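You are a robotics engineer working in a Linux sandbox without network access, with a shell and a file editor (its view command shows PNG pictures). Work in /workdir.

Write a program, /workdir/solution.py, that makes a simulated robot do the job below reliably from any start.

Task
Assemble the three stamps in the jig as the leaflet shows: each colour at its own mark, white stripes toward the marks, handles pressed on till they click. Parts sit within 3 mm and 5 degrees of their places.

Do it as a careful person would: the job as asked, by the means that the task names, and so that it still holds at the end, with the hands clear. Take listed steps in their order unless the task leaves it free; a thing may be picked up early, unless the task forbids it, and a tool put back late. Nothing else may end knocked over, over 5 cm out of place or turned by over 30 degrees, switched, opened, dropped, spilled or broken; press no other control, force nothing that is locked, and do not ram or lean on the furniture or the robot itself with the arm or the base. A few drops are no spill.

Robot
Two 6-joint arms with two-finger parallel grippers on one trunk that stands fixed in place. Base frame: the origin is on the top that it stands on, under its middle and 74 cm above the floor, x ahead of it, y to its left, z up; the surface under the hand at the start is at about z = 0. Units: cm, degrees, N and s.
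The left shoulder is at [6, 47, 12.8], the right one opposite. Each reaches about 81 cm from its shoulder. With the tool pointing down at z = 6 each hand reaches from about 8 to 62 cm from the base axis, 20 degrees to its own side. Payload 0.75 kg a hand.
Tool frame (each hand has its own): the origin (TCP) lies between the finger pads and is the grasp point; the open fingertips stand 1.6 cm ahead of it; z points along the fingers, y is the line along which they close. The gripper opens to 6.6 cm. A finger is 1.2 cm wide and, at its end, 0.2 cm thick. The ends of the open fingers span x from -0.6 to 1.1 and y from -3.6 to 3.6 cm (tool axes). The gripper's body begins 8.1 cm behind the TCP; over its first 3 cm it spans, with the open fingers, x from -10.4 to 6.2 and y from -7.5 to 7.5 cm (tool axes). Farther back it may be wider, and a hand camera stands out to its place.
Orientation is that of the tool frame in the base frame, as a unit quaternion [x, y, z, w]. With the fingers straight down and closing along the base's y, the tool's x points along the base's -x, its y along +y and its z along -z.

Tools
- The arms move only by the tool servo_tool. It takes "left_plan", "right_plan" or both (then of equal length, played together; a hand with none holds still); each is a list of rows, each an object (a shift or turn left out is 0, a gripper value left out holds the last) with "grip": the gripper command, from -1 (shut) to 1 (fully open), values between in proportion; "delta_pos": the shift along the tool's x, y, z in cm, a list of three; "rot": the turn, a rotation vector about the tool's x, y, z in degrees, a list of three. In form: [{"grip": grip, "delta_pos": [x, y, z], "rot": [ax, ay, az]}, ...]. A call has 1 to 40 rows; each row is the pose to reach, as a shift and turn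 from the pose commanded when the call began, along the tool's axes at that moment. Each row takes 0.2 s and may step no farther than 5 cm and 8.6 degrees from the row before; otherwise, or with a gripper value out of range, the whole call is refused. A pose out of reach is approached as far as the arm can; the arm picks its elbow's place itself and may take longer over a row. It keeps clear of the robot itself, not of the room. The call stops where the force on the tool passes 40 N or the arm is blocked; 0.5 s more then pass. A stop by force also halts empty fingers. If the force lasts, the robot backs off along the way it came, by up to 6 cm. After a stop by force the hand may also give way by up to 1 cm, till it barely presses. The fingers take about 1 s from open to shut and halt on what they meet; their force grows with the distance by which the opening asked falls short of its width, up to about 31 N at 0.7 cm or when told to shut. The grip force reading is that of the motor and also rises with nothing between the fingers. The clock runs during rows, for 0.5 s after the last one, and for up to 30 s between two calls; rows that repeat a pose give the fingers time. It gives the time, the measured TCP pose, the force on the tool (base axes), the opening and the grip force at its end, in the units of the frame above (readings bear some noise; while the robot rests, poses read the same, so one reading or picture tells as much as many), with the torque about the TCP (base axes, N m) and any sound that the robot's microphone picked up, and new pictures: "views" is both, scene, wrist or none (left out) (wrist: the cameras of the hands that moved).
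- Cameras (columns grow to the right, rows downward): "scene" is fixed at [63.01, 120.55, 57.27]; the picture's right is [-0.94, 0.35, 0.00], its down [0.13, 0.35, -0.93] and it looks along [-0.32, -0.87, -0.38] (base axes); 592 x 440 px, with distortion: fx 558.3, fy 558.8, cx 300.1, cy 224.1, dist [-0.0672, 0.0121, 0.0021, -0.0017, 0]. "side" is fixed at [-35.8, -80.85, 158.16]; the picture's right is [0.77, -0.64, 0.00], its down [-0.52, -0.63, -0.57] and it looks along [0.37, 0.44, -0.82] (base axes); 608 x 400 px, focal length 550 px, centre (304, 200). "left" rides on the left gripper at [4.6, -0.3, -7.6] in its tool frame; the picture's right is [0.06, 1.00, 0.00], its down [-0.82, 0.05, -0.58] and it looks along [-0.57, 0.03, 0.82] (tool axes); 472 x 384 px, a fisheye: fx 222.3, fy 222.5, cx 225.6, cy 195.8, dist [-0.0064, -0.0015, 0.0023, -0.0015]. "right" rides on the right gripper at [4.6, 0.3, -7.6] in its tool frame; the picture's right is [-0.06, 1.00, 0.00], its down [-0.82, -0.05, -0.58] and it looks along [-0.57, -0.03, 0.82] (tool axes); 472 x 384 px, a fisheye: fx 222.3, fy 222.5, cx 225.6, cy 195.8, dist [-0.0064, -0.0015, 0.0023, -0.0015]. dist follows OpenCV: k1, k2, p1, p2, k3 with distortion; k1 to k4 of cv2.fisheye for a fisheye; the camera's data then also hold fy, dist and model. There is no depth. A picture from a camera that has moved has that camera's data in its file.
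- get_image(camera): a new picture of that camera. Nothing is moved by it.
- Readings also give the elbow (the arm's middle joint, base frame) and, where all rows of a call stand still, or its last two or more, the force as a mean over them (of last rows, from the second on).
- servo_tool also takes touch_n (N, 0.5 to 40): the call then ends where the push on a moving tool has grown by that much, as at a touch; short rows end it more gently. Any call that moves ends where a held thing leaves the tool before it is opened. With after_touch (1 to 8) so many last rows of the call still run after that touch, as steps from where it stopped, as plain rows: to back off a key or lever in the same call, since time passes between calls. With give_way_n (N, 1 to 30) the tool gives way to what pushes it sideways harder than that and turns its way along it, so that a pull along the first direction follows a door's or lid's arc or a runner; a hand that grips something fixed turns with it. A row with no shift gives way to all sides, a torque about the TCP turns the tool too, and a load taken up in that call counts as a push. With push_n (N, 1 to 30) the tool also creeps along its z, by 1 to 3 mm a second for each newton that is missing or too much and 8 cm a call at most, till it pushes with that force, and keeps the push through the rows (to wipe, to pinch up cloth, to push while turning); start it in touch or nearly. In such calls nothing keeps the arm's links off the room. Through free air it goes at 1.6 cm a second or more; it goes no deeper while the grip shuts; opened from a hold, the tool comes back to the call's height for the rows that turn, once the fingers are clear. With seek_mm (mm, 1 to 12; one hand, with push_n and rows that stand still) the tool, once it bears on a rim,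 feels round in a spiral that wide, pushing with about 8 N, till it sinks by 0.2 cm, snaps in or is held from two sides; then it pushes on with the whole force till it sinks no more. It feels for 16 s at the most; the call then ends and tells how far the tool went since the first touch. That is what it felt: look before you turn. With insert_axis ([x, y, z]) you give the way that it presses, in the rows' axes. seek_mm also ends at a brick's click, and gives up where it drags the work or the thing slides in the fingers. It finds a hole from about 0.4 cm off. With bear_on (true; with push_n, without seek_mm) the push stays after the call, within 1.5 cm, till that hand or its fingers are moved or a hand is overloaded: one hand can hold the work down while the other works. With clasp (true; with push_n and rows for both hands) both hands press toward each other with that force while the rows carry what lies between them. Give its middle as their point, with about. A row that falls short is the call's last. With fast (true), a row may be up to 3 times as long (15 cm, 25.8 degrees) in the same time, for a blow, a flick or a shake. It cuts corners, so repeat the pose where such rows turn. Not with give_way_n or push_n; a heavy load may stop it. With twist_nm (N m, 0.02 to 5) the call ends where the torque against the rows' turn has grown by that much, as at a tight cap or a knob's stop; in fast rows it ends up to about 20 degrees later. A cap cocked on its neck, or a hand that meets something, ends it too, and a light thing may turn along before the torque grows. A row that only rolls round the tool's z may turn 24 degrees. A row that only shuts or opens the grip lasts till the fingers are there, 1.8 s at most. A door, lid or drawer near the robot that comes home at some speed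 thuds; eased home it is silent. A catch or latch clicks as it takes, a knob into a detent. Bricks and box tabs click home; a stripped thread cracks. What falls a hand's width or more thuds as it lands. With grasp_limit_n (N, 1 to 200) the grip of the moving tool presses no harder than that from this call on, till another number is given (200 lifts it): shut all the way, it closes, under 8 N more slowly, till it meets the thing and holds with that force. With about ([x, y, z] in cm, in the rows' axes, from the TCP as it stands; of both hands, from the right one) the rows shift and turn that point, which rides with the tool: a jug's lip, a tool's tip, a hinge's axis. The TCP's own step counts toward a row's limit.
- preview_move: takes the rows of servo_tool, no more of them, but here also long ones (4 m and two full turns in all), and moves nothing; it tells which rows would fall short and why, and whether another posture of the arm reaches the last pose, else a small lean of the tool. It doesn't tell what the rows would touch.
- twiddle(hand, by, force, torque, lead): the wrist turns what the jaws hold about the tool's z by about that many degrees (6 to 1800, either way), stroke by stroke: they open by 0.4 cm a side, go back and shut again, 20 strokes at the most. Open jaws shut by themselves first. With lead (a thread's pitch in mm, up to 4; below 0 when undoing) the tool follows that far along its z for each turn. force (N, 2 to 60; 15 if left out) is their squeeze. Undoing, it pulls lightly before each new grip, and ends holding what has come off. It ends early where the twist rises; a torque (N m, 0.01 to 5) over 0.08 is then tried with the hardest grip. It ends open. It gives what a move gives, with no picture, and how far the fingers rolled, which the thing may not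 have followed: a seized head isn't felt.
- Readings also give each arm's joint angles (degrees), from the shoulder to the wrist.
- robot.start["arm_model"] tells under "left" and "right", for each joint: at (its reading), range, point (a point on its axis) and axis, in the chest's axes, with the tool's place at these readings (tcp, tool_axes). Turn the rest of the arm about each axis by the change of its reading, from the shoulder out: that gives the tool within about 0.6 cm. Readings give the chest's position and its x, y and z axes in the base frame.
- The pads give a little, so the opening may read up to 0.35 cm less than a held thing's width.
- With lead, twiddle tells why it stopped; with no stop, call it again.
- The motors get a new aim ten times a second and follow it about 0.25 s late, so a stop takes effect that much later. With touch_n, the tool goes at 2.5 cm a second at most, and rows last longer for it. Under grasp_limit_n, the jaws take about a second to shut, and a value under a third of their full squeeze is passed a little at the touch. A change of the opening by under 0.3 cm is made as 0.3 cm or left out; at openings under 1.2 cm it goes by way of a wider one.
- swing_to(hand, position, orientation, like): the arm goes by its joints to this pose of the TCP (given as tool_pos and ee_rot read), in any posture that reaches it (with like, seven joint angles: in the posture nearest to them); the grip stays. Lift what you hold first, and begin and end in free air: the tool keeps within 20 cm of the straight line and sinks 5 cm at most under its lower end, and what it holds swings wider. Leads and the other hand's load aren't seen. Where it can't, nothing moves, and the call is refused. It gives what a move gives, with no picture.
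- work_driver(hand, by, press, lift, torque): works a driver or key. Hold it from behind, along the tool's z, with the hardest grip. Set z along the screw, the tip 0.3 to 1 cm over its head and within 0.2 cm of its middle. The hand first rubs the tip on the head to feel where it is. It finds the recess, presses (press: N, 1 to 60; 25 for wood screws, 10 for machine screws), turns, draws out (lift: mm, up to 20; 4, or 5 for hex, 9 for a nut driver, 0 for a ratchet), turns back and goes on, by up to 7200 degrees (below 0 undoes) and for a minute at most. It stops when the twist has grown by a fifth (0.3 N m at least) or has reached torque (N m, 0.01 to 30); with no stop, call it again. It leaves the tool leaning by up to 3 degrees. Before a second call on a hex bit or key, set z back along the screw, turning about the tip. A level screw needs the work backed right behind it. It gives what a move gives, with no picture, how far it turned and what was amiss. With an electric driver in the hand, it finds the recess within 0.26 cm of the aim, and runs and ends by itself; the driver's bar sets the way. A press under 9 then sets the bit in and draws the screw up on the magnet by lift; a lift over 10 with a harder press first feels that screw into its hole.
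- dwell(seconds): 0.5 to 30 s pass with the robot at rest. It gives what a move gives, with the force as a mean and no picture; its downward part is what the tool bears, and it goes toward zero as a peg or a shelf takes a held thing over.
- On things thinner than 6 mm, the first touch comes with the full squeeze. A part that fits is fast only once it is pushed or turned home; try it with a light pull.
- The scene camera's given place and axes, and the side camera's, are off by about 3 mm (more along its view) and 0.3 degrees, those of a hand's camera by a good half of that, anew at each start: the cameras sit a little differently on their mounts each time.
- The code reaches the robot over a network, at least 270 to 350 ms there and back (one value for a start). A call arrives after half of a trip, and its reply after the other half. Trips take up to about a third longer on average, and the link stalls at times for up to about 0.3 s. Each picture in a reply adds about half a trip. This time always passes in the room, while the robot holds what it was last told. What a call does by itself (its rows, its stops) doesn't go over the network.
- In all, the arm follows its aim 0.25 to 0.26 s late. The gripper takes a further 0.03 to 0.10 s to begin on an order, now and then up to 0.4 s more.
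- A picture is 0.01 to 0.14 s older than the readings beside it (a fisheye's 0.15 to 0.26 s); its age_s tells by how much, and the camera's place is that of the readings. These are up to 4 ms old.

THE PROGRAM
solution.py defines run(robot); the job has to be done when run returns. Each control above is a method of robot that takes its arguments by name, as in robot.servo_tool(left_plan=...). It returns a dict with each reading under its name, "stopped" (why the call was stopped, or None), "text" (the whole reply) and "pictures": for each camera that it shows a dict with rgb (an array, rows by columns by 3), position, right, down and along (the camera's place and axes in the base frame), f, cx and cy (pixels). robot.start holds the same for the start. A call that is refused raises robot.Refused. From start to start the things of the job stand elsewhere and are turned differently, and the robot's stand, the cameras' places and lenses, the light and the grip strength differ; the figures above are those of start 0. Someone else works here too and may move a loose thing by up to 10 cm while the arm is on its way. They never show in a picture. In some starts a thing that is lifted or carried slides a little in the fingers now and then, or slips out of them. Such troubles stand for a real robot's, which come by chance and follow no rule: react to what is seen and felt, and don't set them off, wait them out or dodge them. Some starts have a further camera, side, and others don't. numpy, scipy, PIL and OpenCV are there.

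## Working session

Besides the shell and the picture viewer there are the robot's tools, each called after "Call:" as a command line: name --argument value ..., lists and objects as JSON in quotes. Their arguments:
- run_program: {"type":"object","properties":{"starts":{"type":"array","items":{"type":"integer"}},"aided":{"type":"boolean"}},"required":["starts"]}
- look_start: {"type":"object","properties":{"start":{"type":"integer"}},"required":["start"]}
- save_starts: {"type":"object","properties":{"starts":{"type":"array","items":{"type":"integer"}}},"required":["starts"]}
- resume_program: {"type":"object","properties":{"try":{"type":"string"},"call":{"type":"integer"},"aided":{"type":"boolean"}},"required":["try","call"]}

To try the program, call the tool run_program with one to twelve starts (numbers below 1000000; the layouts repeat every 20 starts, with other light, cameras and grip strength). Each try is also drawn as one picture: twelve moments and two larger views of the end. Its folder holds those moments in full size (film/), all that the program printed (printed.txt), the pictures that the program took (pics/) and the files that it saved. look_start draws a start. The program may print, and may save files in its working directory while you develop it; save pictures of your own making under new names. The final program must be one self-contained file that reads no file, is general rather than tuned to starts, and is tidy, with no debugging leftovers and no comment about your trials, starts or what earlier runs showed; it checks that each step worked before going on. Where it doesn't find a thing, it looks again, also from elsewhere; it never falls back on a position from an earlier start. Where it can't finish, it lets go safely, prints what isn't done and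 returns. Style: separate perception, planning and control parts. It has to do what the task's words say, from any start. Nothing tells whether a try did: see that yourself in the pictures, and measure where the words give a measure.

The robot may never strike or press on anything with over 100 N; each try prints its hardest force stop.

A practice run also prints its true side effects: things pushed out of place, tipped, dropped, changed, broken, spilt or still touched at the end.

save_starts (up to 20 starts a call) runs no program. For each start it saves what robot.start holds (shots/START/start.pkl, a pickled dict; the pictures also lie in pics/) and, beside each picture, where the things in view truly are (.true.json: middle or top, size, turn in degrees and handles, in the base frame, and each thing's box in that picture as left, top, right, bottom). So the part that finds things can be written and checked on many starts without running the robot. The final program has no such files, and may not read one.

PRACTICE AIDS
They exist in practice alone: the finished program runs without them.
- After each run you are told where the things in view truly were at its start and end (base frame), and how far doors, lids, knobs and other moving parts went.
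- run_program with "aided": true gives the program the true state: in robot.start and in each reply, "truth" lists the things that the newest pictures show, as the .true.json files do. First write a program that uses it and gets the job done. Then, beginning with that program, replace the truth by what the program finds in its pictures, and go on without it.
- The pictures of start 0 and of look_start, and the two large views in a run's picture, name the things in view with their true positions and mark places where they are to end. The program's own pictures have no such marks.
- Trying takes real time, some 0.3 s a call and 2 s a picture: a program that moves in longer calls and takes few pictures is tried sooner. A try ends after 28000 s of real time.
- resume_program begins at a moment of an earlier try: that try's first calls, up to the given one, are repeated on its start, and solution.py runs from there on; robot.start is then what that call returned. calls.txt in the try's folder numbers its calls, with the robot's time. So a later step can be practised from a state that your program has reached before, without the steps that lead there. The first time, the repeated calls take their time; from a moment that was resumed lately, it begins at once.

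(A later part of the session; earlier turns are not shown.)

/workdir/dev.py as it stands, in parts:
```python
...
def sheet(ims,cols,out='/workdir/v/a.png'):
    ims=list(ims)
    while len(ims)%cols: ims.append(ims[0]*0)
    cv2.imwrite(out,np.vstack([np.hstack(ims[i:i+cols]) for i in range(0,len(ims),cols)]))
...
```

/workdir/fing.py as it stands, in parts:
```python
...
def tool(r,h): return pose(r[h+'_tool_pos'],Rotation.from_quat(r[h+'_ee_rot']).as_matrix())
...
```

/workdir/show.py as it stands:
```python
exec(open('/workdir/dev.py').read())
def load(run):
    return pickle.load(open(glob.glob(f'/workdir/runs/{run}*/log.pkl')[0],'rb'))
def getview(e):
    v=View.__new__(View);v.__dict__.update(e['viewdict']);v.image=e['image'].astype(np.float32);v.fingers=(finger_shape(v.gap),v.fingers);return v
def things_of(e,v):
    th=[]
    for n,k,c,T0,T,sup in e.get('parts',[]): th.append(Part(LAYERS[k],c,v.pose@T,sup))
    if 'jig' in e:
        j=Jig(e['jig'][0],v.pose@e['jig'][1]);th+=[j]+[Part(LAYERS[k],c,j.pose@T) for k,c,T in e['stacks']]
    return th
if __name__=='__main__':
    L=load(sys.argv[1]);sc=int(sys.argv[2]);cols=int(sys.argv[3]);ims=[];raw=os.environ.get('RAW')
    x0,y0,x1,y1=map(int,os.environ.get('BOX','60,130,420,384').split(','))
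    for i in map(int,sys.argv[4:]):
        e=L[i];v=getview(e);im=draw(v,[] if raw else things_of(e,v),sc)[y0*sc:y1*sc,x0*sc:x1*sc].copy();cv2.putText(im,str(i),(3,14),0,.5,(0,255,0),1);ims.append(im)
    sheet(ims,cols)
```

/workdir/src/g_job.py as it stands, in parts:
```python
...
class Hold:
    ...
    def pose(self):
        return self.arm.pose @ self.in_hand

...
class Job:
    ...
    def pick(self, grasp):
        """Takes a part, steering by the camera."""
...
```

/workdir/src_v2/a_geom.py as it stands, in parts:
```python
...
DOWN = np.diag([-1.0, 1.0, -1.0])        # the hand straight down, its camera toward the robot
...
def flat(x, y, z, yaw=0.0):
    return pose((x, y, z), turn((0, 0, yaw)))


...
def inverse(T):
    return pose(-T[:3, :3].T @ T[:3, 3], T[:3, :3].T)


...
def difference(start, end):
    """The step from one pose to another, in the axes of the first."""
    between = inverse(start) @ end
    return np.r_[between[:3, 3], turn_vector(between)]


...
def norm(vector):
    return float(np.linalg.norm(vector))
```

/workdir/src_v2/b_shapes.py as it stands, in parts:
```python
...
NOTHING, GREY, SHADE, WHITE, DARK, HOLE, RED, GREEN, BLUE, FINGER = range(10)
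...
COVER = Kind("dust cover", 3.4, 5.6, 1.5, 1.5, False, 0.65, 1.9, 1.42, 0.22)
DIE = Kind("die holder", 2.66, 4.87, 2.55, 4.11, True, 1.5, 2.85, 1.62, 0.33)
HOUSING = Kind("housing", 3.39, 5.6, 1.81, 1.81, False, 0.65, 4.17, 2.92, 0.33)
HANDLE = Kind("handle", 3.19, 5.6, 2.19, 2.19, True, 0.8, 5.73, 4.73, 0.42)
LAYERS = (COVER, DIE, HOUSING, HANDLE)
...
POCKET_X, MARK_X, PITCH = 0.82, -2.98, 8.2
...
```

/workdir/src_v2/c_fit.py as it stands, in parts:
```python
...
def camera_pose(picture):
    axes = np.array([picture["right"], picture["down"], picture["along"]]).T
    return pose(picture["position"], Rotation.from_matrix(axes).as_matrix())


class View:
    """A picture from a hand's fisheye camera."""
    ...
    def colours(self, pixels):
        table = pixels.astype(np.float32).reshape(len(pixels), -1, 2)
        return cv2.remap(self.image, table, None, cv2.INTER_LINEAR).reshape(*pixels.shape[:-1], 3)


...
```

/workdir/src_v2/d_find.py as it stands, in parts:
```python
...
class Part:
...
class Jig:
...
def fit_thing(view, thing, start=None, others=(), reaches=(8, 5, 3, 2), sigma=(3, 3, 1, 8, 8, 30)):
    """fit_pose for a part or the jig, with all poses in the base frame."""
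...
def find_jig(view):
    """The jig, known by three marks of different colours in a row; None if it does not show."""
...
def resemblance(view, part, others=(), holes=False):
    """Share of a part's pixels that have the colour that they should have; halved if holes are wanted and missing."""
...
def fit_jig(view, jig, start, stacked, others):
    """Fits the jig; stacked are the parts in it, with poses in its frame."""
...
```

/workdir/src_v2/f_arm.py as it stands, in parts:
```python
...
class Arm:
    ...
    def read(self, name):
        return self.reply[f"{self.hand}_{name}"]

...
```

Call:
run_program --starts '[200,201,202,203,204,205,206,207,208,209]'

```text
start 200: the program ran to its end; ended at 1380 s after 628 calls; force stops 0; side effects: none; picture: runs/023_start200/film.png
truly, at the start (base frame, cm): dust cover middle [25.3, 32.7, 1.4], turned -131.0 degrees; red die holder middle [49.5, 40.3, 2.7], turned -143.0 degrees; stamp housing middle [15.6, -21.9, 0.9], turned -144.0 degrees; dust cover middle [39.6, 19.8, 1.3], turned 172.0 degrees; blue die holder middle [38.3, 39.0, 2.7], turned -24.0 degrees; stamp housing middle [43.9, -41.3, 1.5], turned -146.0 degrees; dust cover middle [27.4, 19.9, 1.3], turned 77.0 degrees; green die holder middle [9.2, 26.2, 2.1], turned 50.0 degrees; stamp housing middle [44.2, -15.8, 1.5], turned 73.0 degrees; red stamp handle middle [42.3, -26.8, 1.7], turned 122.0 degrees; blue stamp handle middle [18.2, -29.1, 1.5], turned -158.0 degrees; green stamp handle middle [34.0, -25.7, 1.7], turned -94.0 degrees; stamp jig middle [34.0, 2.0, 1.0], turned -90.0 degrees; handle board middle [35.0, -28.5, 0.3], turned -90.0 degrees; stamp leaflet middle [61.0, 2.0, 13.3], turned -90.0 degrees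; cover board middle [35.0, 32.5, 0.3], turned -90.0 degrees
truly, at the end (base frame, cm): dust cover middle [34.7, 2.1, 2.2], turned -90.0 degrees; red die holder middle [34.7, 10.3, 3.7], turned -90.0 degrees; stamp housing middle [34.7, -6.3, 3.8], turned -90.0 degrees; dust cover middle [34.7, -6.3, 2.2], turned -90.0 degrees; blue die holder middle [34.8, 2.1, 3.7], turned -90.0 degrees; stamp housing middle [34.7, 10.3, 3.8], turned -90.0 degrees; dust cover middle [34.7, 10.3, 2.2], turned -90.0 degrees; green die holder middle [34.7, -6.3, 3.7], turned -90.0 degrees; stamp housing middle [34.7, 2.1, 3.8], turned 90.0 degrees; red stamp handle middle [34.7, 10.3, 5.8], turned -90.0 degrees; blue stamp handle middle [34.8, 2.1, 5.8], turned -89.0 degrees; green stamp handle middle [34.7, -6.3, 5.8], turned -91.0 degrees; cover board middle [35.0, 32.5, 0.3], turned -90.0 degrees; handle board middle [35.0, -28.5, 0.3], turned -90.0 degrees; printed yellow t-shirt middle [32.1, 56.3, 3.2], its own corners (two of the hem, then the upper outer ends) [[32.5, 48.4, 0.1], [31.7, 55.6, 0.1], [41.9, 61.2, 0.1], [24.4, 50.8, 0.1]], the middle of its top edge [34.3, 64.7, 0.5], 20% lying open; stamp jig middle [34.0, 2.0, 1.0], turned -90.0 degrees
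Trouble: the dust cover is no longer under the hand.
The green stamp is done.
The blue stamp is done.
The red stamp is done.

start 201: the program ran to its end; ended at 1281 s after 572 calls; force stops 0; side effects: none; picture: runs/023_start201/film.png
truly, at the start (base frame, cm): dust cover middle [13.5, 12.8, 0.8], turned -109.0 degrees; red die holder middle [43.3, 30.3, 2.7], turned 50.0 degrees; stamp housing middle [23.0, -36.9, 1.5], turned -70.0 degrees; dust cover middle [41.8, 12.0, 1.4], turned -9.0 degrees; blue die holder middle [51.5, 35.2, 2.3], turned -67.0 degrees; stamp housing middle [42.9, -44.5, 1.5], turned 86.0 degrees; dust cover middle [34.2, 9.8, 1.3], turned 9.0 degrees; green die holder middle [17.9, 20.5, 2.4], turned -158.0 degrees; stamp housing middle [35.2, -25.5, 1.4], turned -45.0 degrees; red stamp handle middle [51.1, -41.3, 1.5], turned -122.0 degrees; blue stamp handle middle [29.9, -51.7, 1.6], turned 13.0 degrees; green stamp handle middle [31.5, -40.5, 1.7], turned 28.0 degrees; stamp jig middle [34.0, -8.0, 1.0], turned -90.0 degrees; cover board middle [35.0, 22.5, 0.3], turned -90.0 degrees; stamp leaflet middle [61.0, -8.0, 13.3], turned -90.0 degrees; handle board middle [35.0, -38.5, 0.3], turned -90.0 degrees
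truly, at the end (base frame, cm): dust cover middle [34.7, 0.3, 2.2], turned 90.0 degrees; red die holder middle [34.8, 0.3, 3.7], turned -90.0 degrees; stamp housing middle [34.7, -16.3, 3.8], turned -90.0 degrees; dust cover middle [34.7, -16.3, 2.2], turned 90.0 degrees; blue die holder middle [34.7, -8.1, 3.7], turned -90.0 degrees; stamp housing middle [34.7, -8.1, 3.8], turned 91.0 degrees; dust cover middle [34.7, -8.1, 2.2], turned 90.0 degrees; green die holder middle [34.7, -16.3, 3.7], turned -90.0 degrees; stamp housing middle [34.7, 0.3, 3.8], turned -90.0 degrees; red stamp handle middle [34.8, 0.3, 5.8], turned -90.0 degrees; blue stamp handle middle [34.7, -8.1, 5.8], turned -91.0 degrees; green stamp handle middle [34.7, -16.3, 5.8], turned -90.0 degrees; cover board middle [35.0, 22.5, 0.3], turned -90.0 degrees; handle board middle [35.0, -38.5, 0.3], turned -90.0 degrees; printed yellow t-shirt middle [32.1, 46.3, 3.2], its own corners (two of the hem, then the upper outer ends) [[32.5, 38.4, 0.1], [31.7, 45.6, 0.1], [41.9, 51.2, 0.1], [24.4, 40.8, 0.1]], the middle of its top edge [34.3, 54.7, 0.5], 20% lying open; stamp jig middle [34.0, -8.0, 1.0], turned -90.0 degrees
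The green stamp is done.
The blue stamp is done.
The red stamp is done.

start 202: the program ran to its end; ended at 1492 s after 672 calls; force stops 0; side effects: none; picture: runs/023_start202/film.png
truly, at the start (base frame, cm): dust cover middle [24.3, 25.7, 1.4], turned -91.0 degrees; red die holder middle [35.4, 34.1, 2.7], turned -144.0 degrees; stamp housing middle [20.5, -23.8, 1.5], turned 46.0 degrees; dust cover middle [30.6, 25.7, 1.4], turned 139.0 degrees; blue die holder middle [47.0, 38.3, 2.7], turned 164.0 degrees; stamp housing middle [45.8, -16.8, 1.5], turned 59.0 degrees; dust cover middle [41.5, 20.0, 1.4], turned 6.0 degrees; green die holder middle [16.5, 23.0, 2.4], turned 13.0 degrees; stamp housing middle [31.1, -33.5, 1.5], turned -103.0 degrees; red stamp handle middle [41.2, -36.9, 1.7], turned -169.0 degrees; blue stamp handle middle [23.5, -31.6, 1.7], turned 0.0 degrees; green stamp handle middle [28.5, -20.9, 1.7], turned 75.0 degrees; stamp jig middle [34.0, 2.0, 1.0], turned -90.0 degrees; cover board middle [33.9, 31.1, 0.3], turned -91.0 degrees; handle board middle [35.0, -28.5, 0.3], turned -90.0 degrees; stamp leaflet middle [61.1, -9.0, 13.3], turned -90.0 degrees
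truly, at the end (base frame, cm): dust cover middle [34.7, 2.1, 2.2], turned 90.0 degrees; red die holder middle [34.7, 10.3, 3.7], turned -90.0 degrees; stamp housing middle [34.7, -6.3, 3.8], turned 89.0 degrees; dust cover middle [34.7, 10.3, 2.2], turned 90.0 degrees; blue die holder middle [34.7, 2.1, 3.7], turned -90.0 degrees; stamp housing middle [34.6, 10.3, 3.8], turned 90.0 degrees; dust cover middle [34.7, -6.3, 2.2], turned 90.0 degrees; green die holder middle [34.7, -6.3, 3.7], turned -90.0 degrees; stamp housing middle [34.6, 2.1, 3.8], turned -90.0 degrees; red stamp handle middle [34.7, 10.3, 5.8], turned -90.0 degrees; blue stamp handle middle [34.7, 2.1, 5.8], turned -90.0 degrees; green stamp handle middle [34.7, -6.3, 5.8], turned -90.0 degrees; cover board middle [33.9, 31.1, 0.3], turned -91.0 degrees; handle board middle [35.0, -28.5, 0.3], turned -90.0 degrees; printed yellow t-shirt middle [32.1, 56.3, 3.2], its own corners (two of the hem, then the upper outer ends) [[32.5, 48.4, 0.1], [31.7, 55.6, 0.1], [41.9, 61.2, 0.1], [24.4, 50.8, 0.1]], the middle of its top edge [34.3, 64.7, 0.5], 20% lying open; stamp jig middle [34.0, 2.0, 1.0], turned -90.0 degrees
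Trouble: the dust cover is no longer under the hand.
Trouble: the blue die holder does not show in its pocket.
The green stamp is done.
The blue stamp is done.
The red stamp is done.

start 203: the program ran to its end; ended at 1187 s after 548 calls; force stops 0; side effects: none; picture: runs/023_start203/film.png
truly, at the start (base frame, cm): dust cover middle [7.7, 18.5, 0.8], turned -40.0 degrees; red die holder middle [38.0, 21.1, 2.7], turned -158.0 degrees; stamp housing middle [26.8, -27.6, 1.5], turned 7.0 degrees; dust cover middle [35.5, 11.9, 1.4], turned -133.0 degrees; blue die holder middle [28.8, 19.3, 2.7], turned -80.0 degrees; stamp housing middle [35.8, -31.4, 1.5], turned 45.0 degrees; dust cover middle [45.9, 19.9, 1.4], turned -109.0 degrees; green die holder middle [16.0, 31.8, 2.1], turned -70.0 degrees; stamp housing middle [34.2, -40.1, 1.5], turned -129.0 degrees; red stamp handle middle [50.8, -50.7, 1.4], turned 177.0 degrees; blue stamp handle middle [21.1, -46.9, 1.7], turned 172.0 degrees; green stamp handle middle [33.4, -48.5, 1.7], turned 21.0 degrees; cover board middle [35.0, 22.5, 0.3], turned -90.0 degrees; stamp jig middle [34.0, -8.0, 1.0], turned -90.0 degrees; handle board middle [33.6, -39.1, 0.3], turned -93.0 degrees; stamp leaflet middle [61.0, -8.0, 13.3], turned -90.0 degrees
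truly, at the end (base frame, cm): dust cover middle [34.7, -16.3, 2.2], turned 90.0 degrees; red die holder middle [34.7, 0.1, 3.7], turned -90.0 degrees; stamp housing middle [34.8, -16.3, 3.8], turned 91.0 degrees; dust cover middle [34.7, -8.1, 2.2], turned -90.0 degrees; blue die holder middle [34.7, -8.1, 3.7], turned -90.0 degrees; stamp housing middle [34.6, 0.1, 3.8], turned -90.0 degrees; dust cover middle [34.7, 0.1, 2.2], turned 90.0 degrees; green die holder middle [34.8, -16.3, 3.7], turned -90.0 degrees; stamp housing middle [34.6, -8.1, 3.8], turned 90.0 degrees; red stamp handle middle [34.7, 0.1, 5.8], turned -90.0 degrees; blue stamp handle middle [34.7, -8.1, 5.8], turned -90.0 degrees; green stamp handle middle [34.8, -16.3, 5.8], turned -89.0 degrees; cover board middle [35.0, 22.5, 0.3], turned -90.0 degrees; handle board middle [33.6, -39.1, 0.3], turned -93.0 degrees; printed yellow t-shirt middle [32.1, 46.3, 3.2], its own corners (two of the hem, then the upper outer ends) [[32.5, 38.4, 0.1], [31.7, 45.6, 0.1], [41.9, 51.2, 0.1], [24.4, 40.8, 0.1]], the middle of its top edge [34.3, 54.7, 0.5], 20% lying open; stamp jig middle [34.0, -8.0, 1.0], turned -90.0 degrees
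The green stamp is done.
The blue stamp is done.
The red stamp is done.

start 204: the program ran to its end; ended at 1404 s after 620 calls; force stops 0; side effects: none; picture: runs/023_start204/film.png
truly, at the start (base frame, cm): dust cover middle [20.0, 24.7, 1.4], turned -14.0 degrees; red die holder middle [39.6, 27.8, 2.7], turned -177.0 degrees; stamp housing middle [22.2, -28.1, 1.5], turned 165.0 degrees; dust cover middle [28.4, 14.2, 1.4], turned 157.0 degrees; blue die holder middle [49.1, 30.4, 2.7], turned -119.0 degrees; stamp housing middle [34.6, -22.3, 1.5], turned -144.0 degrees; dust cover middle [29.3, 23.2, 1.4], turned 130.0 degrees; green die holder middle [23.9, 34.0, 2.7], turned 25.0 degrees; stamp housing middle [41.6, -31.0, 1.5], turned 149.0 degrees; red stamp handle middle [50.6, -40.3, 1.6], turned -104.0 degrees; blue stamp handle middle [28.6, -37.4, 1.7], turned -25.0 degrees; green stamp handle middle [43.6, -43.3, 1.7], turned 82.0 degrees; stamp jig middle [34.0, -3.0, 1.0], turned -90.0 degrees; cover board middle [34.8, 24.7, 0.3], turned -90.0 degrees; stamp leaflet middle [61.0, -3.0, 13.3], turned -90.0 degrees; handle board middle [35.0, -33.5, 0.3], turned -90.0 degrees
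truly, at the end (base frame, cm): dust cover middle [34.7, 5.3, 2.2], turned -90.0 degrees; red die holder middle [34.7, 5.3, 3.7], turned -90.0 degrees; stamp housing middle [34.7, -11.3, 3.8], turned -90.0 degrees; dust cover middle [34.7, -3.1, 2.2], turned -90.0 degrees; stamp housing middle [34.7, -3.1, 3.8], turned -90.0 degrees; dust cover middle [34.7, -11.3, 2.2], turned -90.0 degrees; green die holder middle [34.8, -11.3, 3.7], turned -90.0 degrees; stamp housing middle [34.7, 5.3, 3.8], turned -90.0 degrees; red stamp handle middle [34.7, 5.3, 5.8], turned -89.0 degrees; blue stamp handle middle [34.7, -3.1, 5.8], turned -90.0 degrees; green stamp handle middle [34.8, -11.3, 5.8], turned -90.0 degrees; handle board middle [35.0, -33.5, 0.3], turned -90.0 degrees; cover board middle [34.8, 24.7, 0.3], turned -90.0 degrees; printed yellow t-shirt middle [32.1, 51.3, 3.2], its own corners (two of the hem, then the upper outer ends) [[32.5, 43.4, 0.1], [31.7, 50.6, 0.1], [41.9, 56.2, 0.1], [24.4, 45.8, 0.1]], the middle of its top edge [34.3, 59.7, 0.5], 20% lying open; stamp jig middle [34.0, -3.0, 1.0], turned -90.0 degrees; stamp leaflet middle [61.0, -3.0, 13.3], turned -90.0 degrees
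Trouble: the dust cover is not where it was.
The green stamp is done.
The blue stamp is done.
The red stamp is done.

start 205: the program ran to its end; ended at 1361 s after 602 calls; force stops 0; side effects: none; picture: runs/023_start205/film.png
truly, at the start (base frame, cm): dust cover middle [6.1, 22.9, 0.8], turned 53.0 degrees; red die holder middle [30.8, 30.5, 2.7], turned -147.0 degrees; stamp housing middle [22.2, -31.3, 1.5], turned 38.0 degrees; dust cover middle [31.4, 14.3, 1.2], turned 102.0 degrees; blue die holder middle [35.4, 24.3, 2.7], turned 20.0 degrees; stamp housing middle [31.3, -46.5, 1.4], turned -129.0 degrees; dust cover middle [42.5, 25.9, 1.4], turned -169.0 degrees; green die holder middle [19.1, 34.2, 2.5], turned 102.0 degrees; stamp housing middle [30.7, -22.5, 1.5], turned 147.0 degrees; red stamp handle middle [51.0, -35.7, 1.6], turned 47.0 degrees; blue stamp handle middle [22.8, -42.9, 1.7], turned 101.0 degrees; green stamp handle middle [40.7, -40.7, 1.7], turned -23.0 degrees; stamp jig middle [34.0, -3.0, 1.0], turned -90.0 degrees; cover board middle [35.0, 27.5, 0.3], turned -90.0 degrees; stamp leaflet middle [61.4, -3.4, 13.3], turned -90.0 degrees; handle board middle [35.0, -33.5, 0.3], turned -90.0 degrees
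truly, at the end (base frame, cm): dust cover middle [34.7, 5.3, 2.2], turned -90.0 degrees; red die holder middle [34.7, 5.3, 3.7], turned -90.0 degrees; stamp housing middle [34.8, -11.3, 3.8], turned 89.0 degrees; dust cover middle [34.7, -11.2, 2.2], turned -90.0 degrees; blue die holder middle [34.7, -3.1, 3.7], turned -90.0 degrees; stamp housing middle [34.7, -3.1, 3.8], turned 90.0 degrees; dust cover middle [34.7, -3.1, 2.2], turned -90.0 degrees; green die holder middle [34.8, -11.3, 3.7], turned -90.0 degrees; stamp housing middle [34.7, 5.3, 3.8], turned -91.0 degrees; red stamp handle middle [34.7, 5.3, 5.8], turned -89.0 degrees; blue stamp handle middle [34.7, -3.1, 5.8], turned -91.0 degrees; green stamp handle middle [34.8, -11.3, 5.8], turned -90.0 degrees; cover board middle [35.0, 27.5, 0.3], turned -90.0 degrees; handle board middle [35.0, -33.5, 0.3], turned -90.0 degrees; printed yellow t-shirt middle [32.1, 51.3, 3.2], its own corners (two of the hem, then the upper outer ends) [[32.5, 43.4, 0.1], [31.7, 50.6, 0.1], [41.9, 56.2, 0.1], [24.4, 45.8, 0.1]], the middle of its top edge [34.3, 59.7, 0.5], 20% lying open; stamp jig middle [34.0, -3.0, 1.0], turned -90.0 degrees
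The green stamp is done.
The blue stamp is done.
The red stamp is done.

start 206: the program ran to its end; ended at 1459 s after 641 calls; force stops 0; side effects: none; picture: runs/023_start206/film.png
truly, at the start (base frame, cm): dust cover middle [22.0, 38.0, 1.4], turned 175.0 degrees; red die holder middle [31.3, 14.2, 2.5], turned 80.0 degrees; stamp housing middle [21.7, -27.2, 1.5], turned 7.0 degrees; dust cover middle [33.0, 28.7, 1.4], turned -170.0 degrees; blue die holder middle [41.4, 22.2, 2.7], turned 78.0 degrees; stamp housing middle [34.7, -20.8, 1.4], turned 143.0 degrees; dust cover middle [46.1, 16.2, 1.4], turned 176.0 degrees; green die holder middle [8.7, 18.5, 2.1], turned 141.0 degrees; stamp housing middle [39.5, -30.4, 1.5], turned -115.0 degrees; red stamp handle middle [50.0, -32.1, 1.6], turned -41.0 degrees; blue stamp handle middle [22.1, -36.3, 1.7], turned 109.0 degrees; green stamp handle middle [41.8, -39.3, 1.7], turned -172.0 degrees; stamp jig middle [34.0, -3.0, 1.0], turned -90.0 degrees; stamp leaflet middle [61.0, -3.0, 13.3], turned -90.0 degrees; cover board middle [35.0, 27.5, 0.3], turned -90.0 degrees; handle board middle [34.2, -34.2, 0.3], turned -89.0 degrees
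truly, at the end (base frame, cm): dust cover middle [34.7, -11.3, 2.2], turned -90.0 degrees; red die holder middle [34.7, 5.3, 3.7], turned -90.0 degrees; stamp housing middle [34.7, -11.3, 3.8], turned 90.0 degrees; dust cover middle [34.7, 5.3, 2.2], turned 90.0 degrees; blue die holder middle [34.7, -3.1, 3.7], turned -90.0 degrees; stamp housing middle [34.7, 5.3, 3.8], turned -90.0 degrees; dust cover middle [34.7, -3.1, 2.2], turned -90.0 degrees; green die holder middle [34.7, -11.3, 3.7], turned -90.0 degrees; stamp housing middle [34.7, -3.1, 3.8], turned 90.0 degrees; red stamp handle middle [34.7, 5.3, 5.8], turned -90.0 degrees; blue stamp handle middle [34.7, -3.1, 5.8], turned -91.0 degrees; green stamp handle middle [34.7, -11.3, 5.8], turned -90.0 degrees; cover board middle [35.0, 27.5, 0.3], turned -90.0 degrees; handle board middle [34.2, -34.2, 0.3], turned -89.0 degrees; printed yellow t-shirt middle [32.1, 51.3, 3.2], its own corners (two of the hem, then the upper outer ends) [[32.5, 43.4, 0.1], [31.7, 50.6, 0.1], [41.9, 56.2, 0.1], [24.4, 45.8, 0.1]], the middle of its top edge [34.3, 59.7, 0.5], 20% lying open; stamp jig middle [34.0, -3.0, 1.0], turned -90.0 degrees
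The green stamp is done.
The blue stamp is done.
The red stamp is done.

start 207: the program ran to its end; ended at 1333 s after 602 calls; force stops 0; side effects: none; picture: runs/023_start207/film.png
truly, at the start (base frame, cm): dust cover middle [19.5, 22.2, 1.4], turned 7.0 degrees; red die holder middle [31.2, 26.8, 2.7], turned -168.0 degrees; stamp housing middle [26.2, -22.8, 1.5], turned 114.0 degrees; dust cover middle [37.4, 14.8, 1.4], turned -173.0 degrees; blue die holder middle [41.9, 29.0, 2.7], turned 59.0 degrees; stamp housing middle [33.3, -33.7, 1.5], turned 177.0 degrees; dust cover middle [30.6, 20.3, 1.4], turned -97.0 degrees; green die holder middle [20.1, 17.1, 2.7], turned 176.0 degrees; stamp housing middle [46.0, -29.1, 1.5], turned 25.0 degrees; red stamp handle middle [42.8, -36.6, 1.7], turned -90.0 degrees; blue stamp handle middle [25.4, -42.1, 1.7], turned -154.0 degrees; green stamp handle middle [40.3, -44.5, 1.6], turned -55.0 degrees; stamp jig middle [34.0, -3.0, 1.0], turned -90.0 degrees; cover board middle [33.8, 26.8, 0.3], turned -91.0 degrees; stamp leaflet middle [60.6, -2.5, 13.3], turned -89.0 degrees; handle board middle [33.9, -31.6, 0.3], turned -90.0 degrees
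truly, at the end (base frame, cm): dust cover middle [34.7, 5.3, 2.2], turned -90.0 degrees; red die holder middle [34.8, 5.3, 3.7], turned -90.0 degrees; stamp housing middle [34.7, -3.1, 3.8], turned -90.0 degrees; dust cover middle [34.7, -11.3, 2.2], turned -90.0 degrees; blue die holder middle [34.7, -3.1, 3.7], turned -90.0 degrees; stamp housing middle [34.8, -11.3, 3.8], turned -90.0 degrees; dust cover middle [34.7, -3.1, 2.2], turned 90.0 degrees; green die holder middle [34.8, -11.3, 3.7], turned -90.0 degrees; stamp housing middle [34.8, 5.3, 3.8], turned 90.0 degrees; red stamp handle middle [34.8, 5.3, 5.8], turned -90.0 degrees; blue stamp handle middle [34.7, -3.1, 5.8], turned -90.0 degrees; green stamp handle middle [34.8, -11.3, 5.8], turned -90.0 degrees; handle board middle [33.9, -31.6, 0.3], turned -90.0 degrees; cover board middle [33.8, 26.7, 0.3], turned -91.0 degrees; printed yellow t-shirt middle [32.1, 51.3, 3.2], its own corners (two of the hem, then the upper outer ends) [[32.5, 43.4, 0.1], [31.7, 50.6, 0.1], [41.9, 56.2, 0.1], [24.4, 45.8, 0.1]], the middle of its top edge [34.3, 59.7, 0.5], 20% lying open; stamp jig middle [34.0, -3.0, 1.0], turned -90.0 degrees
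Trouble: the dust cover is no longer under the hand.
The green stamp is done.
The blue stamp is done.
The red stamp is done.

start 208: the program ran to its end; ended at 1455 s after 648 calls; force stops 0; side effects: none; picture: runs/023_start208/film.png
truly, at the start (base frame, cm): dust cover middle [22.9, 28.3, 1.4], turned -114.0 degrees; red die holder middle [29.8, 47.2, 2.7], turned -35.0 degrees; stamp housing middle [18.2, -19.1, 1.3], turned -61.0 degrees; dust cover middle [46.1, 32.8, 1.4], turned 128.0 degrees; blue die holder middle [38.7, 30.6, 2.7], turned 162.0 degrees; stamp housing middle [42.0, -12.9, 1.5], turned 87.0 degrees; dust cover middle [50.6, 43.6, 1.2], turned 118.0 degrees; green die holder middle [18.6, 43.8, 2.4], turned 93.0 degrees; stamp housing middle [34.0, -10.1, 1.4], turned -102.0 degrees; red stamp handle middle [39.0, -35.4, 1.7], turned 163.0 degrees; blue stamp handle middle [16.4, -30.1, 1.1], turned 80.0 degrees; green stamp handle middle [36.4, -27.0, 1.7], turned 34.0 degrees; stamp jig middle [34.0, 7.0, 1.0], turned -90.0 degrees; cover board middle [35.0, 37.5, 0.3], turned -90.0 degrees; printed yellow t-shirt middle [32.1, 61.3, 3.2], its own corners (two of the hem, then the upper outer ends) [[32.5, 53.4, 0.1], [31.7, 60.6, 0.1], [41.9, 66.2, 0.1], [24.4, 55.8, 0.1]], the middle of its top edge [34.3, 69.7, 0.5], 20% lying open; handle board middle [35.0, -23.5, 0.3], turned -90.0 degrees
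truly, at the end (base frame, cm): dust cover middle [34.7, 7.1, 2.2], turned 90.0 degrees; red die holder middle [34.7, 15.3, 3.7], turned -90.0 degrees; stamp housing middle [34.7, -1.3, 3.8], turned 90.0 degrees; dust cover middle [34.7, 15.3, 2.2], turned -90.0 degrees; blue die holder middle [34.7, 7.1, 3.7], turned -90.0 degrees; stamp housing middle [34.7, 7.1, 3.8], turned -90.0 degrees; dust cover middle [34.7, -1.3, 2.2], turned -90.0 degrees; green die holder middle [34.7, -1.3, 3.7], turned -90.0 degrees; stamp housing middle [34.7, 15.3, 3.8], turned 90.0 degrees; red stamp handle middle [34.7, 15.3, 5.8], turned -90.0 degrees; blue stamp handle middle [34.7, 7.1, 5.8], turned -90.0 degrees; green stamp handle middle [34.7, -1.3, 5.8], turned -90.0 degrees; handle board middle [35.0, -23.5, 0.3], turned -90.0 degrees; cover board middle [35.0, 37.5, 0.3], turned -90.0 degrees; stamp jig middle [34.0, 7.0, 1.0], turned -90.0 degrees; printed yellow t-shirt middle [32.1, 61.3, 3.2], its own corners (two of the hem, then the upper outer ends) [[32.5, 53.4, 0.1], [31.7, 60.6, 0.1], [41.9, 66.2, 0.1], [24.4, 55.8, 0.1]], the middle of its top edge [34.3, 69.7, 0.5], 20% lying open
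The green stamp is done.
The blue stamp is done.
The red stamp is done.

start 209: the program ran to its end; ended at 1387 s after 625 calls; force stops 0; side effects: none; picture: runs/023_start209/film.png
truly, at the start (base frame, cm): dust cover middle [22.3, 22.6, 1.4], turned 2.0 degrees; red die holder middle [41.9, 31.1, 2.7], turned -74.0 degrees; stamp housing middle [19.4, -32.5, 1.4], turned -22.0 degrees; dust cover middle [32.2, 17.3, 1.4], turned 25.0 degrees; blue die holder middle [39.3, 22.7, 2.7], turned -73.0 degrees; stamp housing middle [37.7, -24.1, 1.5], turned -47.0 degrees; dust cover middle [46.6, 17.7, 1.4], turned -70.0 degrees; green die holder middle [19.2, 35.7, 2.5], turned -84.0 degrees; stamp housing middle [49.4, -28.5, 1.5], turned -124.0 degrees; red stamp handle middle [36.8, -40.3, 1.7], turned 90.0 degrees; blue stamp handle middle [29.0, -40.2, 1.7], turned -104.0 degrees; green stamp handle middle [34.8, -32.1, 1.7], turned 142.0 degrees; stamp jig middle [34.0, -3.0, 1.0], turned -90.0 degrees; cover board middle [35.0, 27.5, 0.3], turned -90.0 degrees; handle board middle [35.0, -33.5, 0.3], turned -90.0 degrees; stamp leaflet middle [61.0, -3.0, 13.3], turned -90.0 degrees
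truly, at the end (base frame, cm): dust cover middle [34.7, 5.3, 2.2], turned -90.0 degrees; red die holder middle [34.7, 5.3, 3.7], turned -90.0 degrees; stamp housing middle [34.8, -11.3, 3.8], turned -89.0 degrees; dust cover middle [34.7, -11.2, 2.2], turned 90.0 degrees; blue die holder middle [34.7, -3.1, 3.7], turned -90.0 degrees; stamp housing middle [34.6, -3.1, 3.8], turned -90.0 degrees; dust cover middle [34.7, -3.1, 2.2], turned 90.0 degrees; green die holder middle [34.8, -11.3, 3.7], turned -90.0 degrees; stamp housing middle [34.7, 5.3, 3.8], turned -90.0 degrees; red stamp handle middle [34.7, 5.3, 5.8], turned -90.0 degrees; blue stamp handle middle [34.7, -3.1, 5.8], turned -90.0 degrees; green stamp handle middle [34.8, -11.3, 5.8], turned -91.0 degrees; cover board middle [35.0, 27.5, 0.3], turned -90.0 degrees; handle board middle [35.0, -33.5, 0.3], turned -90.0 degrees; printed yellow t-shirt middle [32.1, 51.3, 3.2], its own corners (two of the hem, then the upper outer ends) [[32.5, 43.4, 0.1], [31.7, 50.6, 0.1], [41.9, 56.2, 0.1], [24.4, 45.8, 0.1]], the middle of its top edge [34.3, 59.7, 0.5], 20% lying open; stamp jig middle [34.0, -3.0, 1.0], turned -90.0 degrees
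Trouble: the dust cover is not where it was.
Trouble: the red handle is no longer under the hand.
The green stamp is done.
The blue stamp is done.
The red stamp is done.
```

```bash
cd /workdir; cp solution.py solution_v2.py; rm -rf src_v2; cp -r src src_v2; ls runs/023_start204 runs/023_start204/film; ls runs/023_start204/pics | wc -l; ls runs/023_start204/pics | tail -4; grep -c . runs/023_start204/calls.txt; grep -n "snap" runs/023_start204/calls.txt | cut -c1-200
```

```text
runs/023_start204:
calls.txt
film
film.png
pics
printed.txt
solution.py

runs/023_start204/film:
00_0s.png
01_44s.png
02_99s.png
03_145s.png
04_230s.png
05_323s.png
06_503s.png
07_692s.png
08_856s.png
09_1001s.png
10_1237s.png
11_1404s.png
324
661_left.json
661_left.png
663_left.json
663_left.png
620
```

View /workdir/runs/023_start204/film.png

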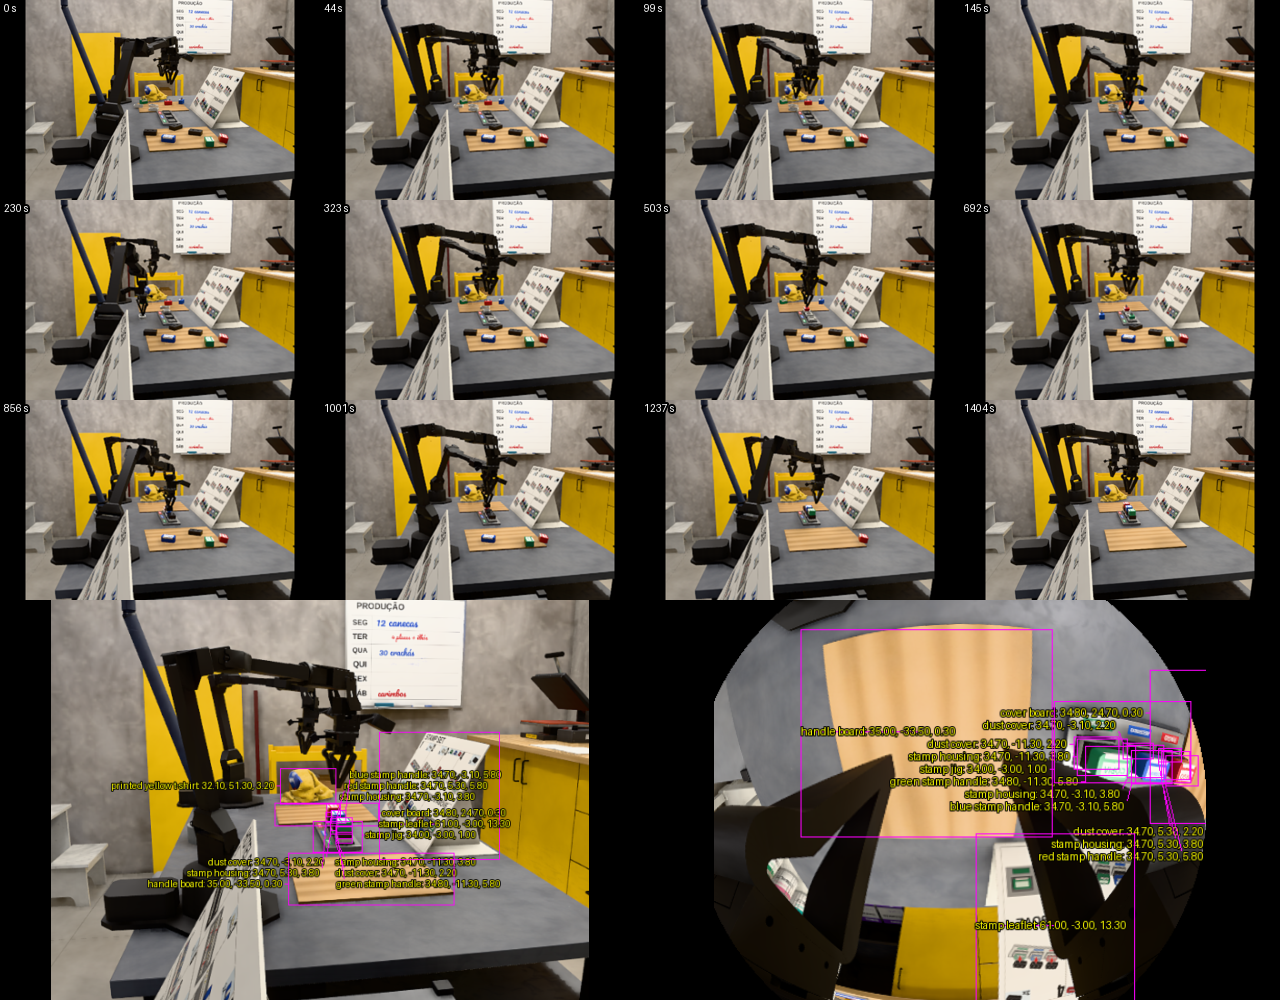

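```bash
cd /workdir; cat > t1.py <<'E'
exec(open('/workdir/show.py').read().split("if __name__")[0])
import json
def sheet_for(run,pick):
    fs=sorted(glob.glob(f'/workdir/runs/{run}/pics/*.png'));out=[]
    for f in fs:
        j=json.load(open(f[:-3]+'json'));p=j.get('position')
        if p and pick(p,int(os.path.basename(f)[:3])): out.append((f,p))
    return out
a=sheet_for('023_start204',lambda p,i:32<p[0]<35 and abs(p[1]+3)<2 and p[2]>16 and 330<i<500)
b=sheet_for('023_start202',lambda p,i:32<p[0]<35 and abs(p[1]-2)<2 and p[2]>16 and 330<i<560)
print([(os.path.basename(f),p) for f,p in a]);print([(os.path.basename(f),p) for f,p in b])
ims=[cv2.resize(cv2.imread(f)[::-1,::-1][170:384,90:400],None,fx=1.5,fy=1.5) for f,p in a[:2]+b[:4]]
sheet(ims,3)
E
python t1.py
```

```text
[('364_right.png', [32.91, -2.71, 17.46]), ('379_right.png', [32.81, -2.44, 17.81]), ('422_right.png', [33.06, -2.45, 17.6]), ('441_right.png', [32.68, -2.46, 16.74])]
[('411_left.png', [34.61, 1.78, 18.15]), ('428_left.png', [33.49, 2.03, 19.15]), ('443_left.png', [33.51, 2.48, 18.51]), ('464_left.png', [33.65, 2.52, 17.68])]
```

View /workdir/v/a.png

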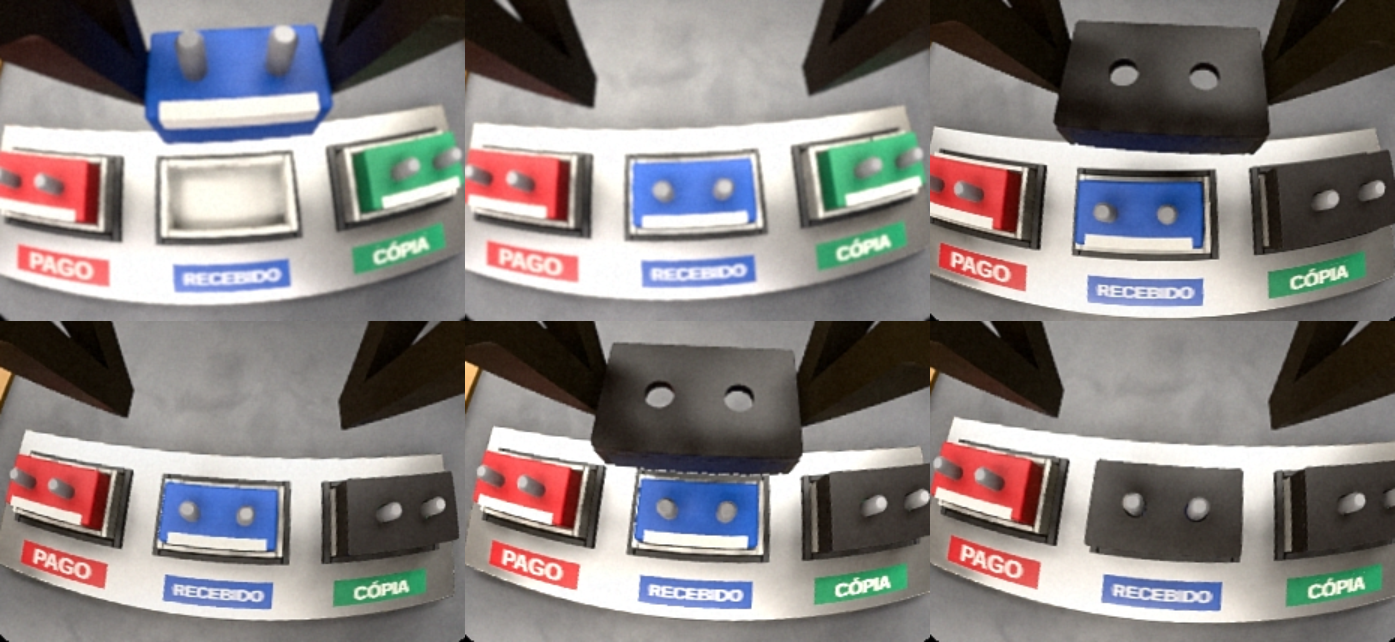

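```bash
cd /workdir; cat > t_top.py <<'E'
exec(open('/workdir/show.py').read().split("if __name__")[0])
from multiprocessing import Pool
def one(run):
    L=pickle.load(open(run,'rb'));out=[]
    for i,e in enumerate(L):
        if 'jig' not in e or not e.get('parts') or e['parts'][0][0]!='track_held': continue
        v=getview(e);th=things_of(e,v);held,jig,built=th[0],th[1],th[2:]
        loc=inverse(jig.pose)@v.tool
        if loc[0,3]<2.3: continue
        slot=int(round(loc[1,3]/PITCH));mine=[p for p in built if abs((inverse(jig.pose)@p.pose)[1,3]-slot*PITCH)<2]
        def test(part):
            hiding=[jig,held]+[p for p in built if p is not part]
            f=fit_thing(v,part,None,hiding,(5,3,2),(0.15,0.15,0.02,0.2,0.2,1.5));d=difference(part.pose,f.pose)
            g=fit_thing(v,part,f.pose,hiding,(2,),(0.15,0.15,0.02,0.2,0.2,1.5))
            return f.support,f.amount,f.blind,resemblance(v,part,hiding),norm(d[:2])
        if mine: out.append((1,mine[-1].kind.name,*test(mine[-1])))
        k=held.kind
        if k is not HANDLE: out.append((0,k.name,*test(Part(k,held.colour,jig.pose@flat(POCKET_X,slot*PITCH,k.seat)))))
    return out
if __name__=='__main__':
    R=sum(Pool(2).map(one,sorted(sum([glob.glob(f'/workdir/runs/{a}*/log.pkl') for a in sys.argv[1:]],[]))),[])
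    for k in ('dust cover','die holder','housing'):
        for pres in (1,0):
            a=np.array([r[2:] for r in R if r[:2]==(pres,k)],float);ok=a[:,2]==0
            print(k,'present' if pres else 'absent',len(a),'blind',(~ok).sum(),'support',np.percentile(a[ok,0],[0,5,50,95,100]),'amount',np.percentile(a[ok,1],[0,5,50,100]),'resembl',np.percentile(a[:,3],[0,5,50,95,100]),'shift',np.percentile(a[:,4],[50,95,100]))
E
OMP_NUM_THREADS=1 OPENBLAS_NUM_THREADS=1 python t_top.py 020 021 016_start11
```

```text
dust cover present 78 blind 0 support [0.56 0.76 0.88 0.94 0.94] amount [ 9.15 12.53 17.77 43.99] resembl [0.97 0.99 1.   1.   1.  ] shift [0.04 0.09 0.35]
dust cover absent 74 blind 0 support [0.   0.09 0.28 0.48 0.5 ] amount [ 0.    1.16  6.15 15.26] resembl [0.89 0.91 0.95 0.99 1.  ] shift [0.25 0.33 0.35]
die holder present 72 blind 0 support [0.8  0.83 0.89 0.94 0.95] amount [19.44 21.13 23.25 33.9 ] resembl [0.88 0.91 0.95 0.97 0.98] shift [0.04 0.09 0.19]
die holder absent 78 blind 0 support [0.   0.   0.   0.11 0.16] amount [0.   0.   0.   4.94] resembl [0.24 0.24 0.25 0.34 0.36] shift [0.   0.24 0.31]
housing present 76 blind 1 support [0.32 0.68 0.84 0.95 1.  ] amount [ 5.68  7.88 14.17 30.78] resembl [0.79 0.95 0.99 1.   1.  ] shift [0.03 0.08 0.27]
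housing absent 72 blind 0 support [0.   0.04 0.37 0.6  0.7 ] amount [ 0.01  0.48  6.05 21.29] resembl [0.09 0.14 0.25 0.34 0.36] shift [0.11 0.26 0.33]
```

```bash
cd /workdir; cat > t1.py <<'E'
exec(open('/workdir/show.py').read().split("if __name__")[0])
import json
f='/workdir/runs/023_start202/pics/411_left'
j=json.load(open(f+'.json'));j['rgb']=cv2.imread(f+'.png')[:,:,::-1]
e=[e for e in load('021_start140') if e['hand']=='left'][5];mount=inverse(e['viewdict']['fingers'])
v=View(j,camera_pose(j)@inverse(mount),mount,5.5)
jig=Jig((GREEN,BLUE,RED),flat(34,2,0))
st=[Part(k,c,flat(POCKET_X,(s-1)*PITCH,k.seat)) for s in range(3) for k,c in((COVER,WHITE),(DIE,jig.colours[s]))]+[Part(HOUSING,DARK,flat(POCKET_X,-PITCH,HOUSING.seat))]
held=Part(HOUSING,DARK,v.tool@pose((.33,0,2.35),DOWN))
best=max((fit_jig(v,jig,jig.pose@flat(x,y,0),st,[held]) for x in(-1,0,1) for y in(-1,0,1)),key=lambda f:f.support);jig.pose=best.pose;print(best.support)
P=[Part(p.kind,p.colour,jig.pose@p.pose) for p in st];die=P[3];hid=[jig,held,P[2]]
for dx in(-.1,0,.1):
  for dy in(-.1,0,.1):
    d=Part(DIE,BLUE,die.pose@flat(dx,dy,0));f=fit_thing(v,d,None,hid,(5,3,2),(0.15,0.15,0.02,0.2,0.2,1.5));print(dx,dy,round(f.support,2),round(f.amount,1),f.blind,round(resemblance(v,d,hid),2),difference(die.pose,f.pose)[[0,1,5]])
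E
python t1.py
```

```text
0.9465265152386425
-0.1 -0.1 0.75 24.2 False 0.91 [-0.05  0.07 -0.27]
-0.1 0 0.77 24.7 False 0.96 [-0.05  0.08 -0.29]
-0.1 0.1 0.75 24.7 False 0.98 [-0.05  0.08 -0.26]
0 -0.1 0.75 23.3 False 0.89 [-0.05  0.08 -0.29]
0 0 0.74 22.8 False 0.94 [-0.05  0.08 -0.36]
0 0.1 0.74 22.2 False 0.95 [-0.05  0.08 -0.26]
0.1 -0.1 0.72 20.2 False 0.81 [-0.05  0.08 -0.16]
0.1 0 0.73 21.2 False 0.84 [-0.05  0.08 -0.21]
0.1 0.1 0.73 21.2 False 0.85 [-0.05  0.08 -0.17]
```

```bash
cd /workdir; grep -h " jig [0-9]" runs/01[56]*/notes.txt runs/02*/notes.txt | head -20; cat >> t1.py <<'E'
print()
for x in (-2.5,-2,-1.5,-1,1,1.5,2):
  for y in (0,1):
    f=fit_jig(v,jig,jig.pose@flat(x,y,0),st,[held]);print(x,y,round(f.support,2),difference(jig.pose,f.pose))
j2=find_jig(v);print(j2 and difference(jig.pose,j2.pose))
E
python t1.py | tail -15
cat > t3.py <<'E'
exec(open('/workdir/show.py').read().split("if __name__")[0])
S=[]
for run in sorted(glob.glob('/workdir/runs/021*/log.pkl')):
    L=pickle.load(open(run,'rb'))
    for e in L[::3]:
        if 'jig' in e:
            v=getview(e);th=things_of(e,v);j=[t for t in th if isinstance(t,Jig)][0]
            oth=[t for t,n in zip(th,e.get('parts',[])) if n[0]=='track_held']
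            S.append(fit_jig(v,j,j.pose,[Part(LAYERS[k],c,T) for k,c,T in e['stacks']],oth).support)
print(len(S),np.percentile(S,[0,1,5,50]))
E
python t3.py
```

```text
c358 p98 jig 0.68 [-0.35 -0.26 0.18 0.27 0.13 -0.88]
c192 p52 jig 0.59 [-0.12 0.21 0.11 0.27 -0.56 -0.01]
c392 p108 jig 0.62 [-0.09 0.18 0.03 -0.08 -0.05 -0.02]
-2.5 0 0.27 [-2.15  0.08  0.03  1.17 -0.02 -2.17]
-2.5 1 0.17 [-1.98  0.71  0.37 -0.27 -1.14 -2.6 ]
-2 0 0.41 [-2.21  0.03  0.01  1.66 -0.36 -0.38]
-2 1 0.2 [-1.99  0.9   0.82  6.27 -1.89 -1.91]
-1.5 0 0.36 [-1.26  0.01  0.02 -0.1  -0.43 -0.77]
-1.5 1 0.19 [-1.13  0.77 -0.58  8.23  0.26 -2.76]
-1 0 0.94 [-0.    0.   -0.    0.03  0.02 -0.01]
-1 1 0.37 [-0.52  0.54  2.35 -2.49  5.29 -0.57]
1 0 0.94 [-0.    0.   -0.    0.03  0.01 -0.01]
1 1 0.28 [ 0.7   0.5  -1.37  3.13  3.36 -1.19]
1.5 0 0.4 [ 0.99 -0.    0.   -0.21  0.56 -0.54]
1.5 1 0.28 [ 1.34  0.45  1.71  3.06 -5.45 -0.83]
2 0 0.22 [ 2.03 -0.01  0.02 -0.54  0.27  0.11]
2 1 0.12 [ 2.47  0.3   2.09  0.4   0.85 -0.06]
[ 0.   -0.    0.   -0.01 -0.15 -0.01]
228 [0.82 0.84 0.87 0.93]
```

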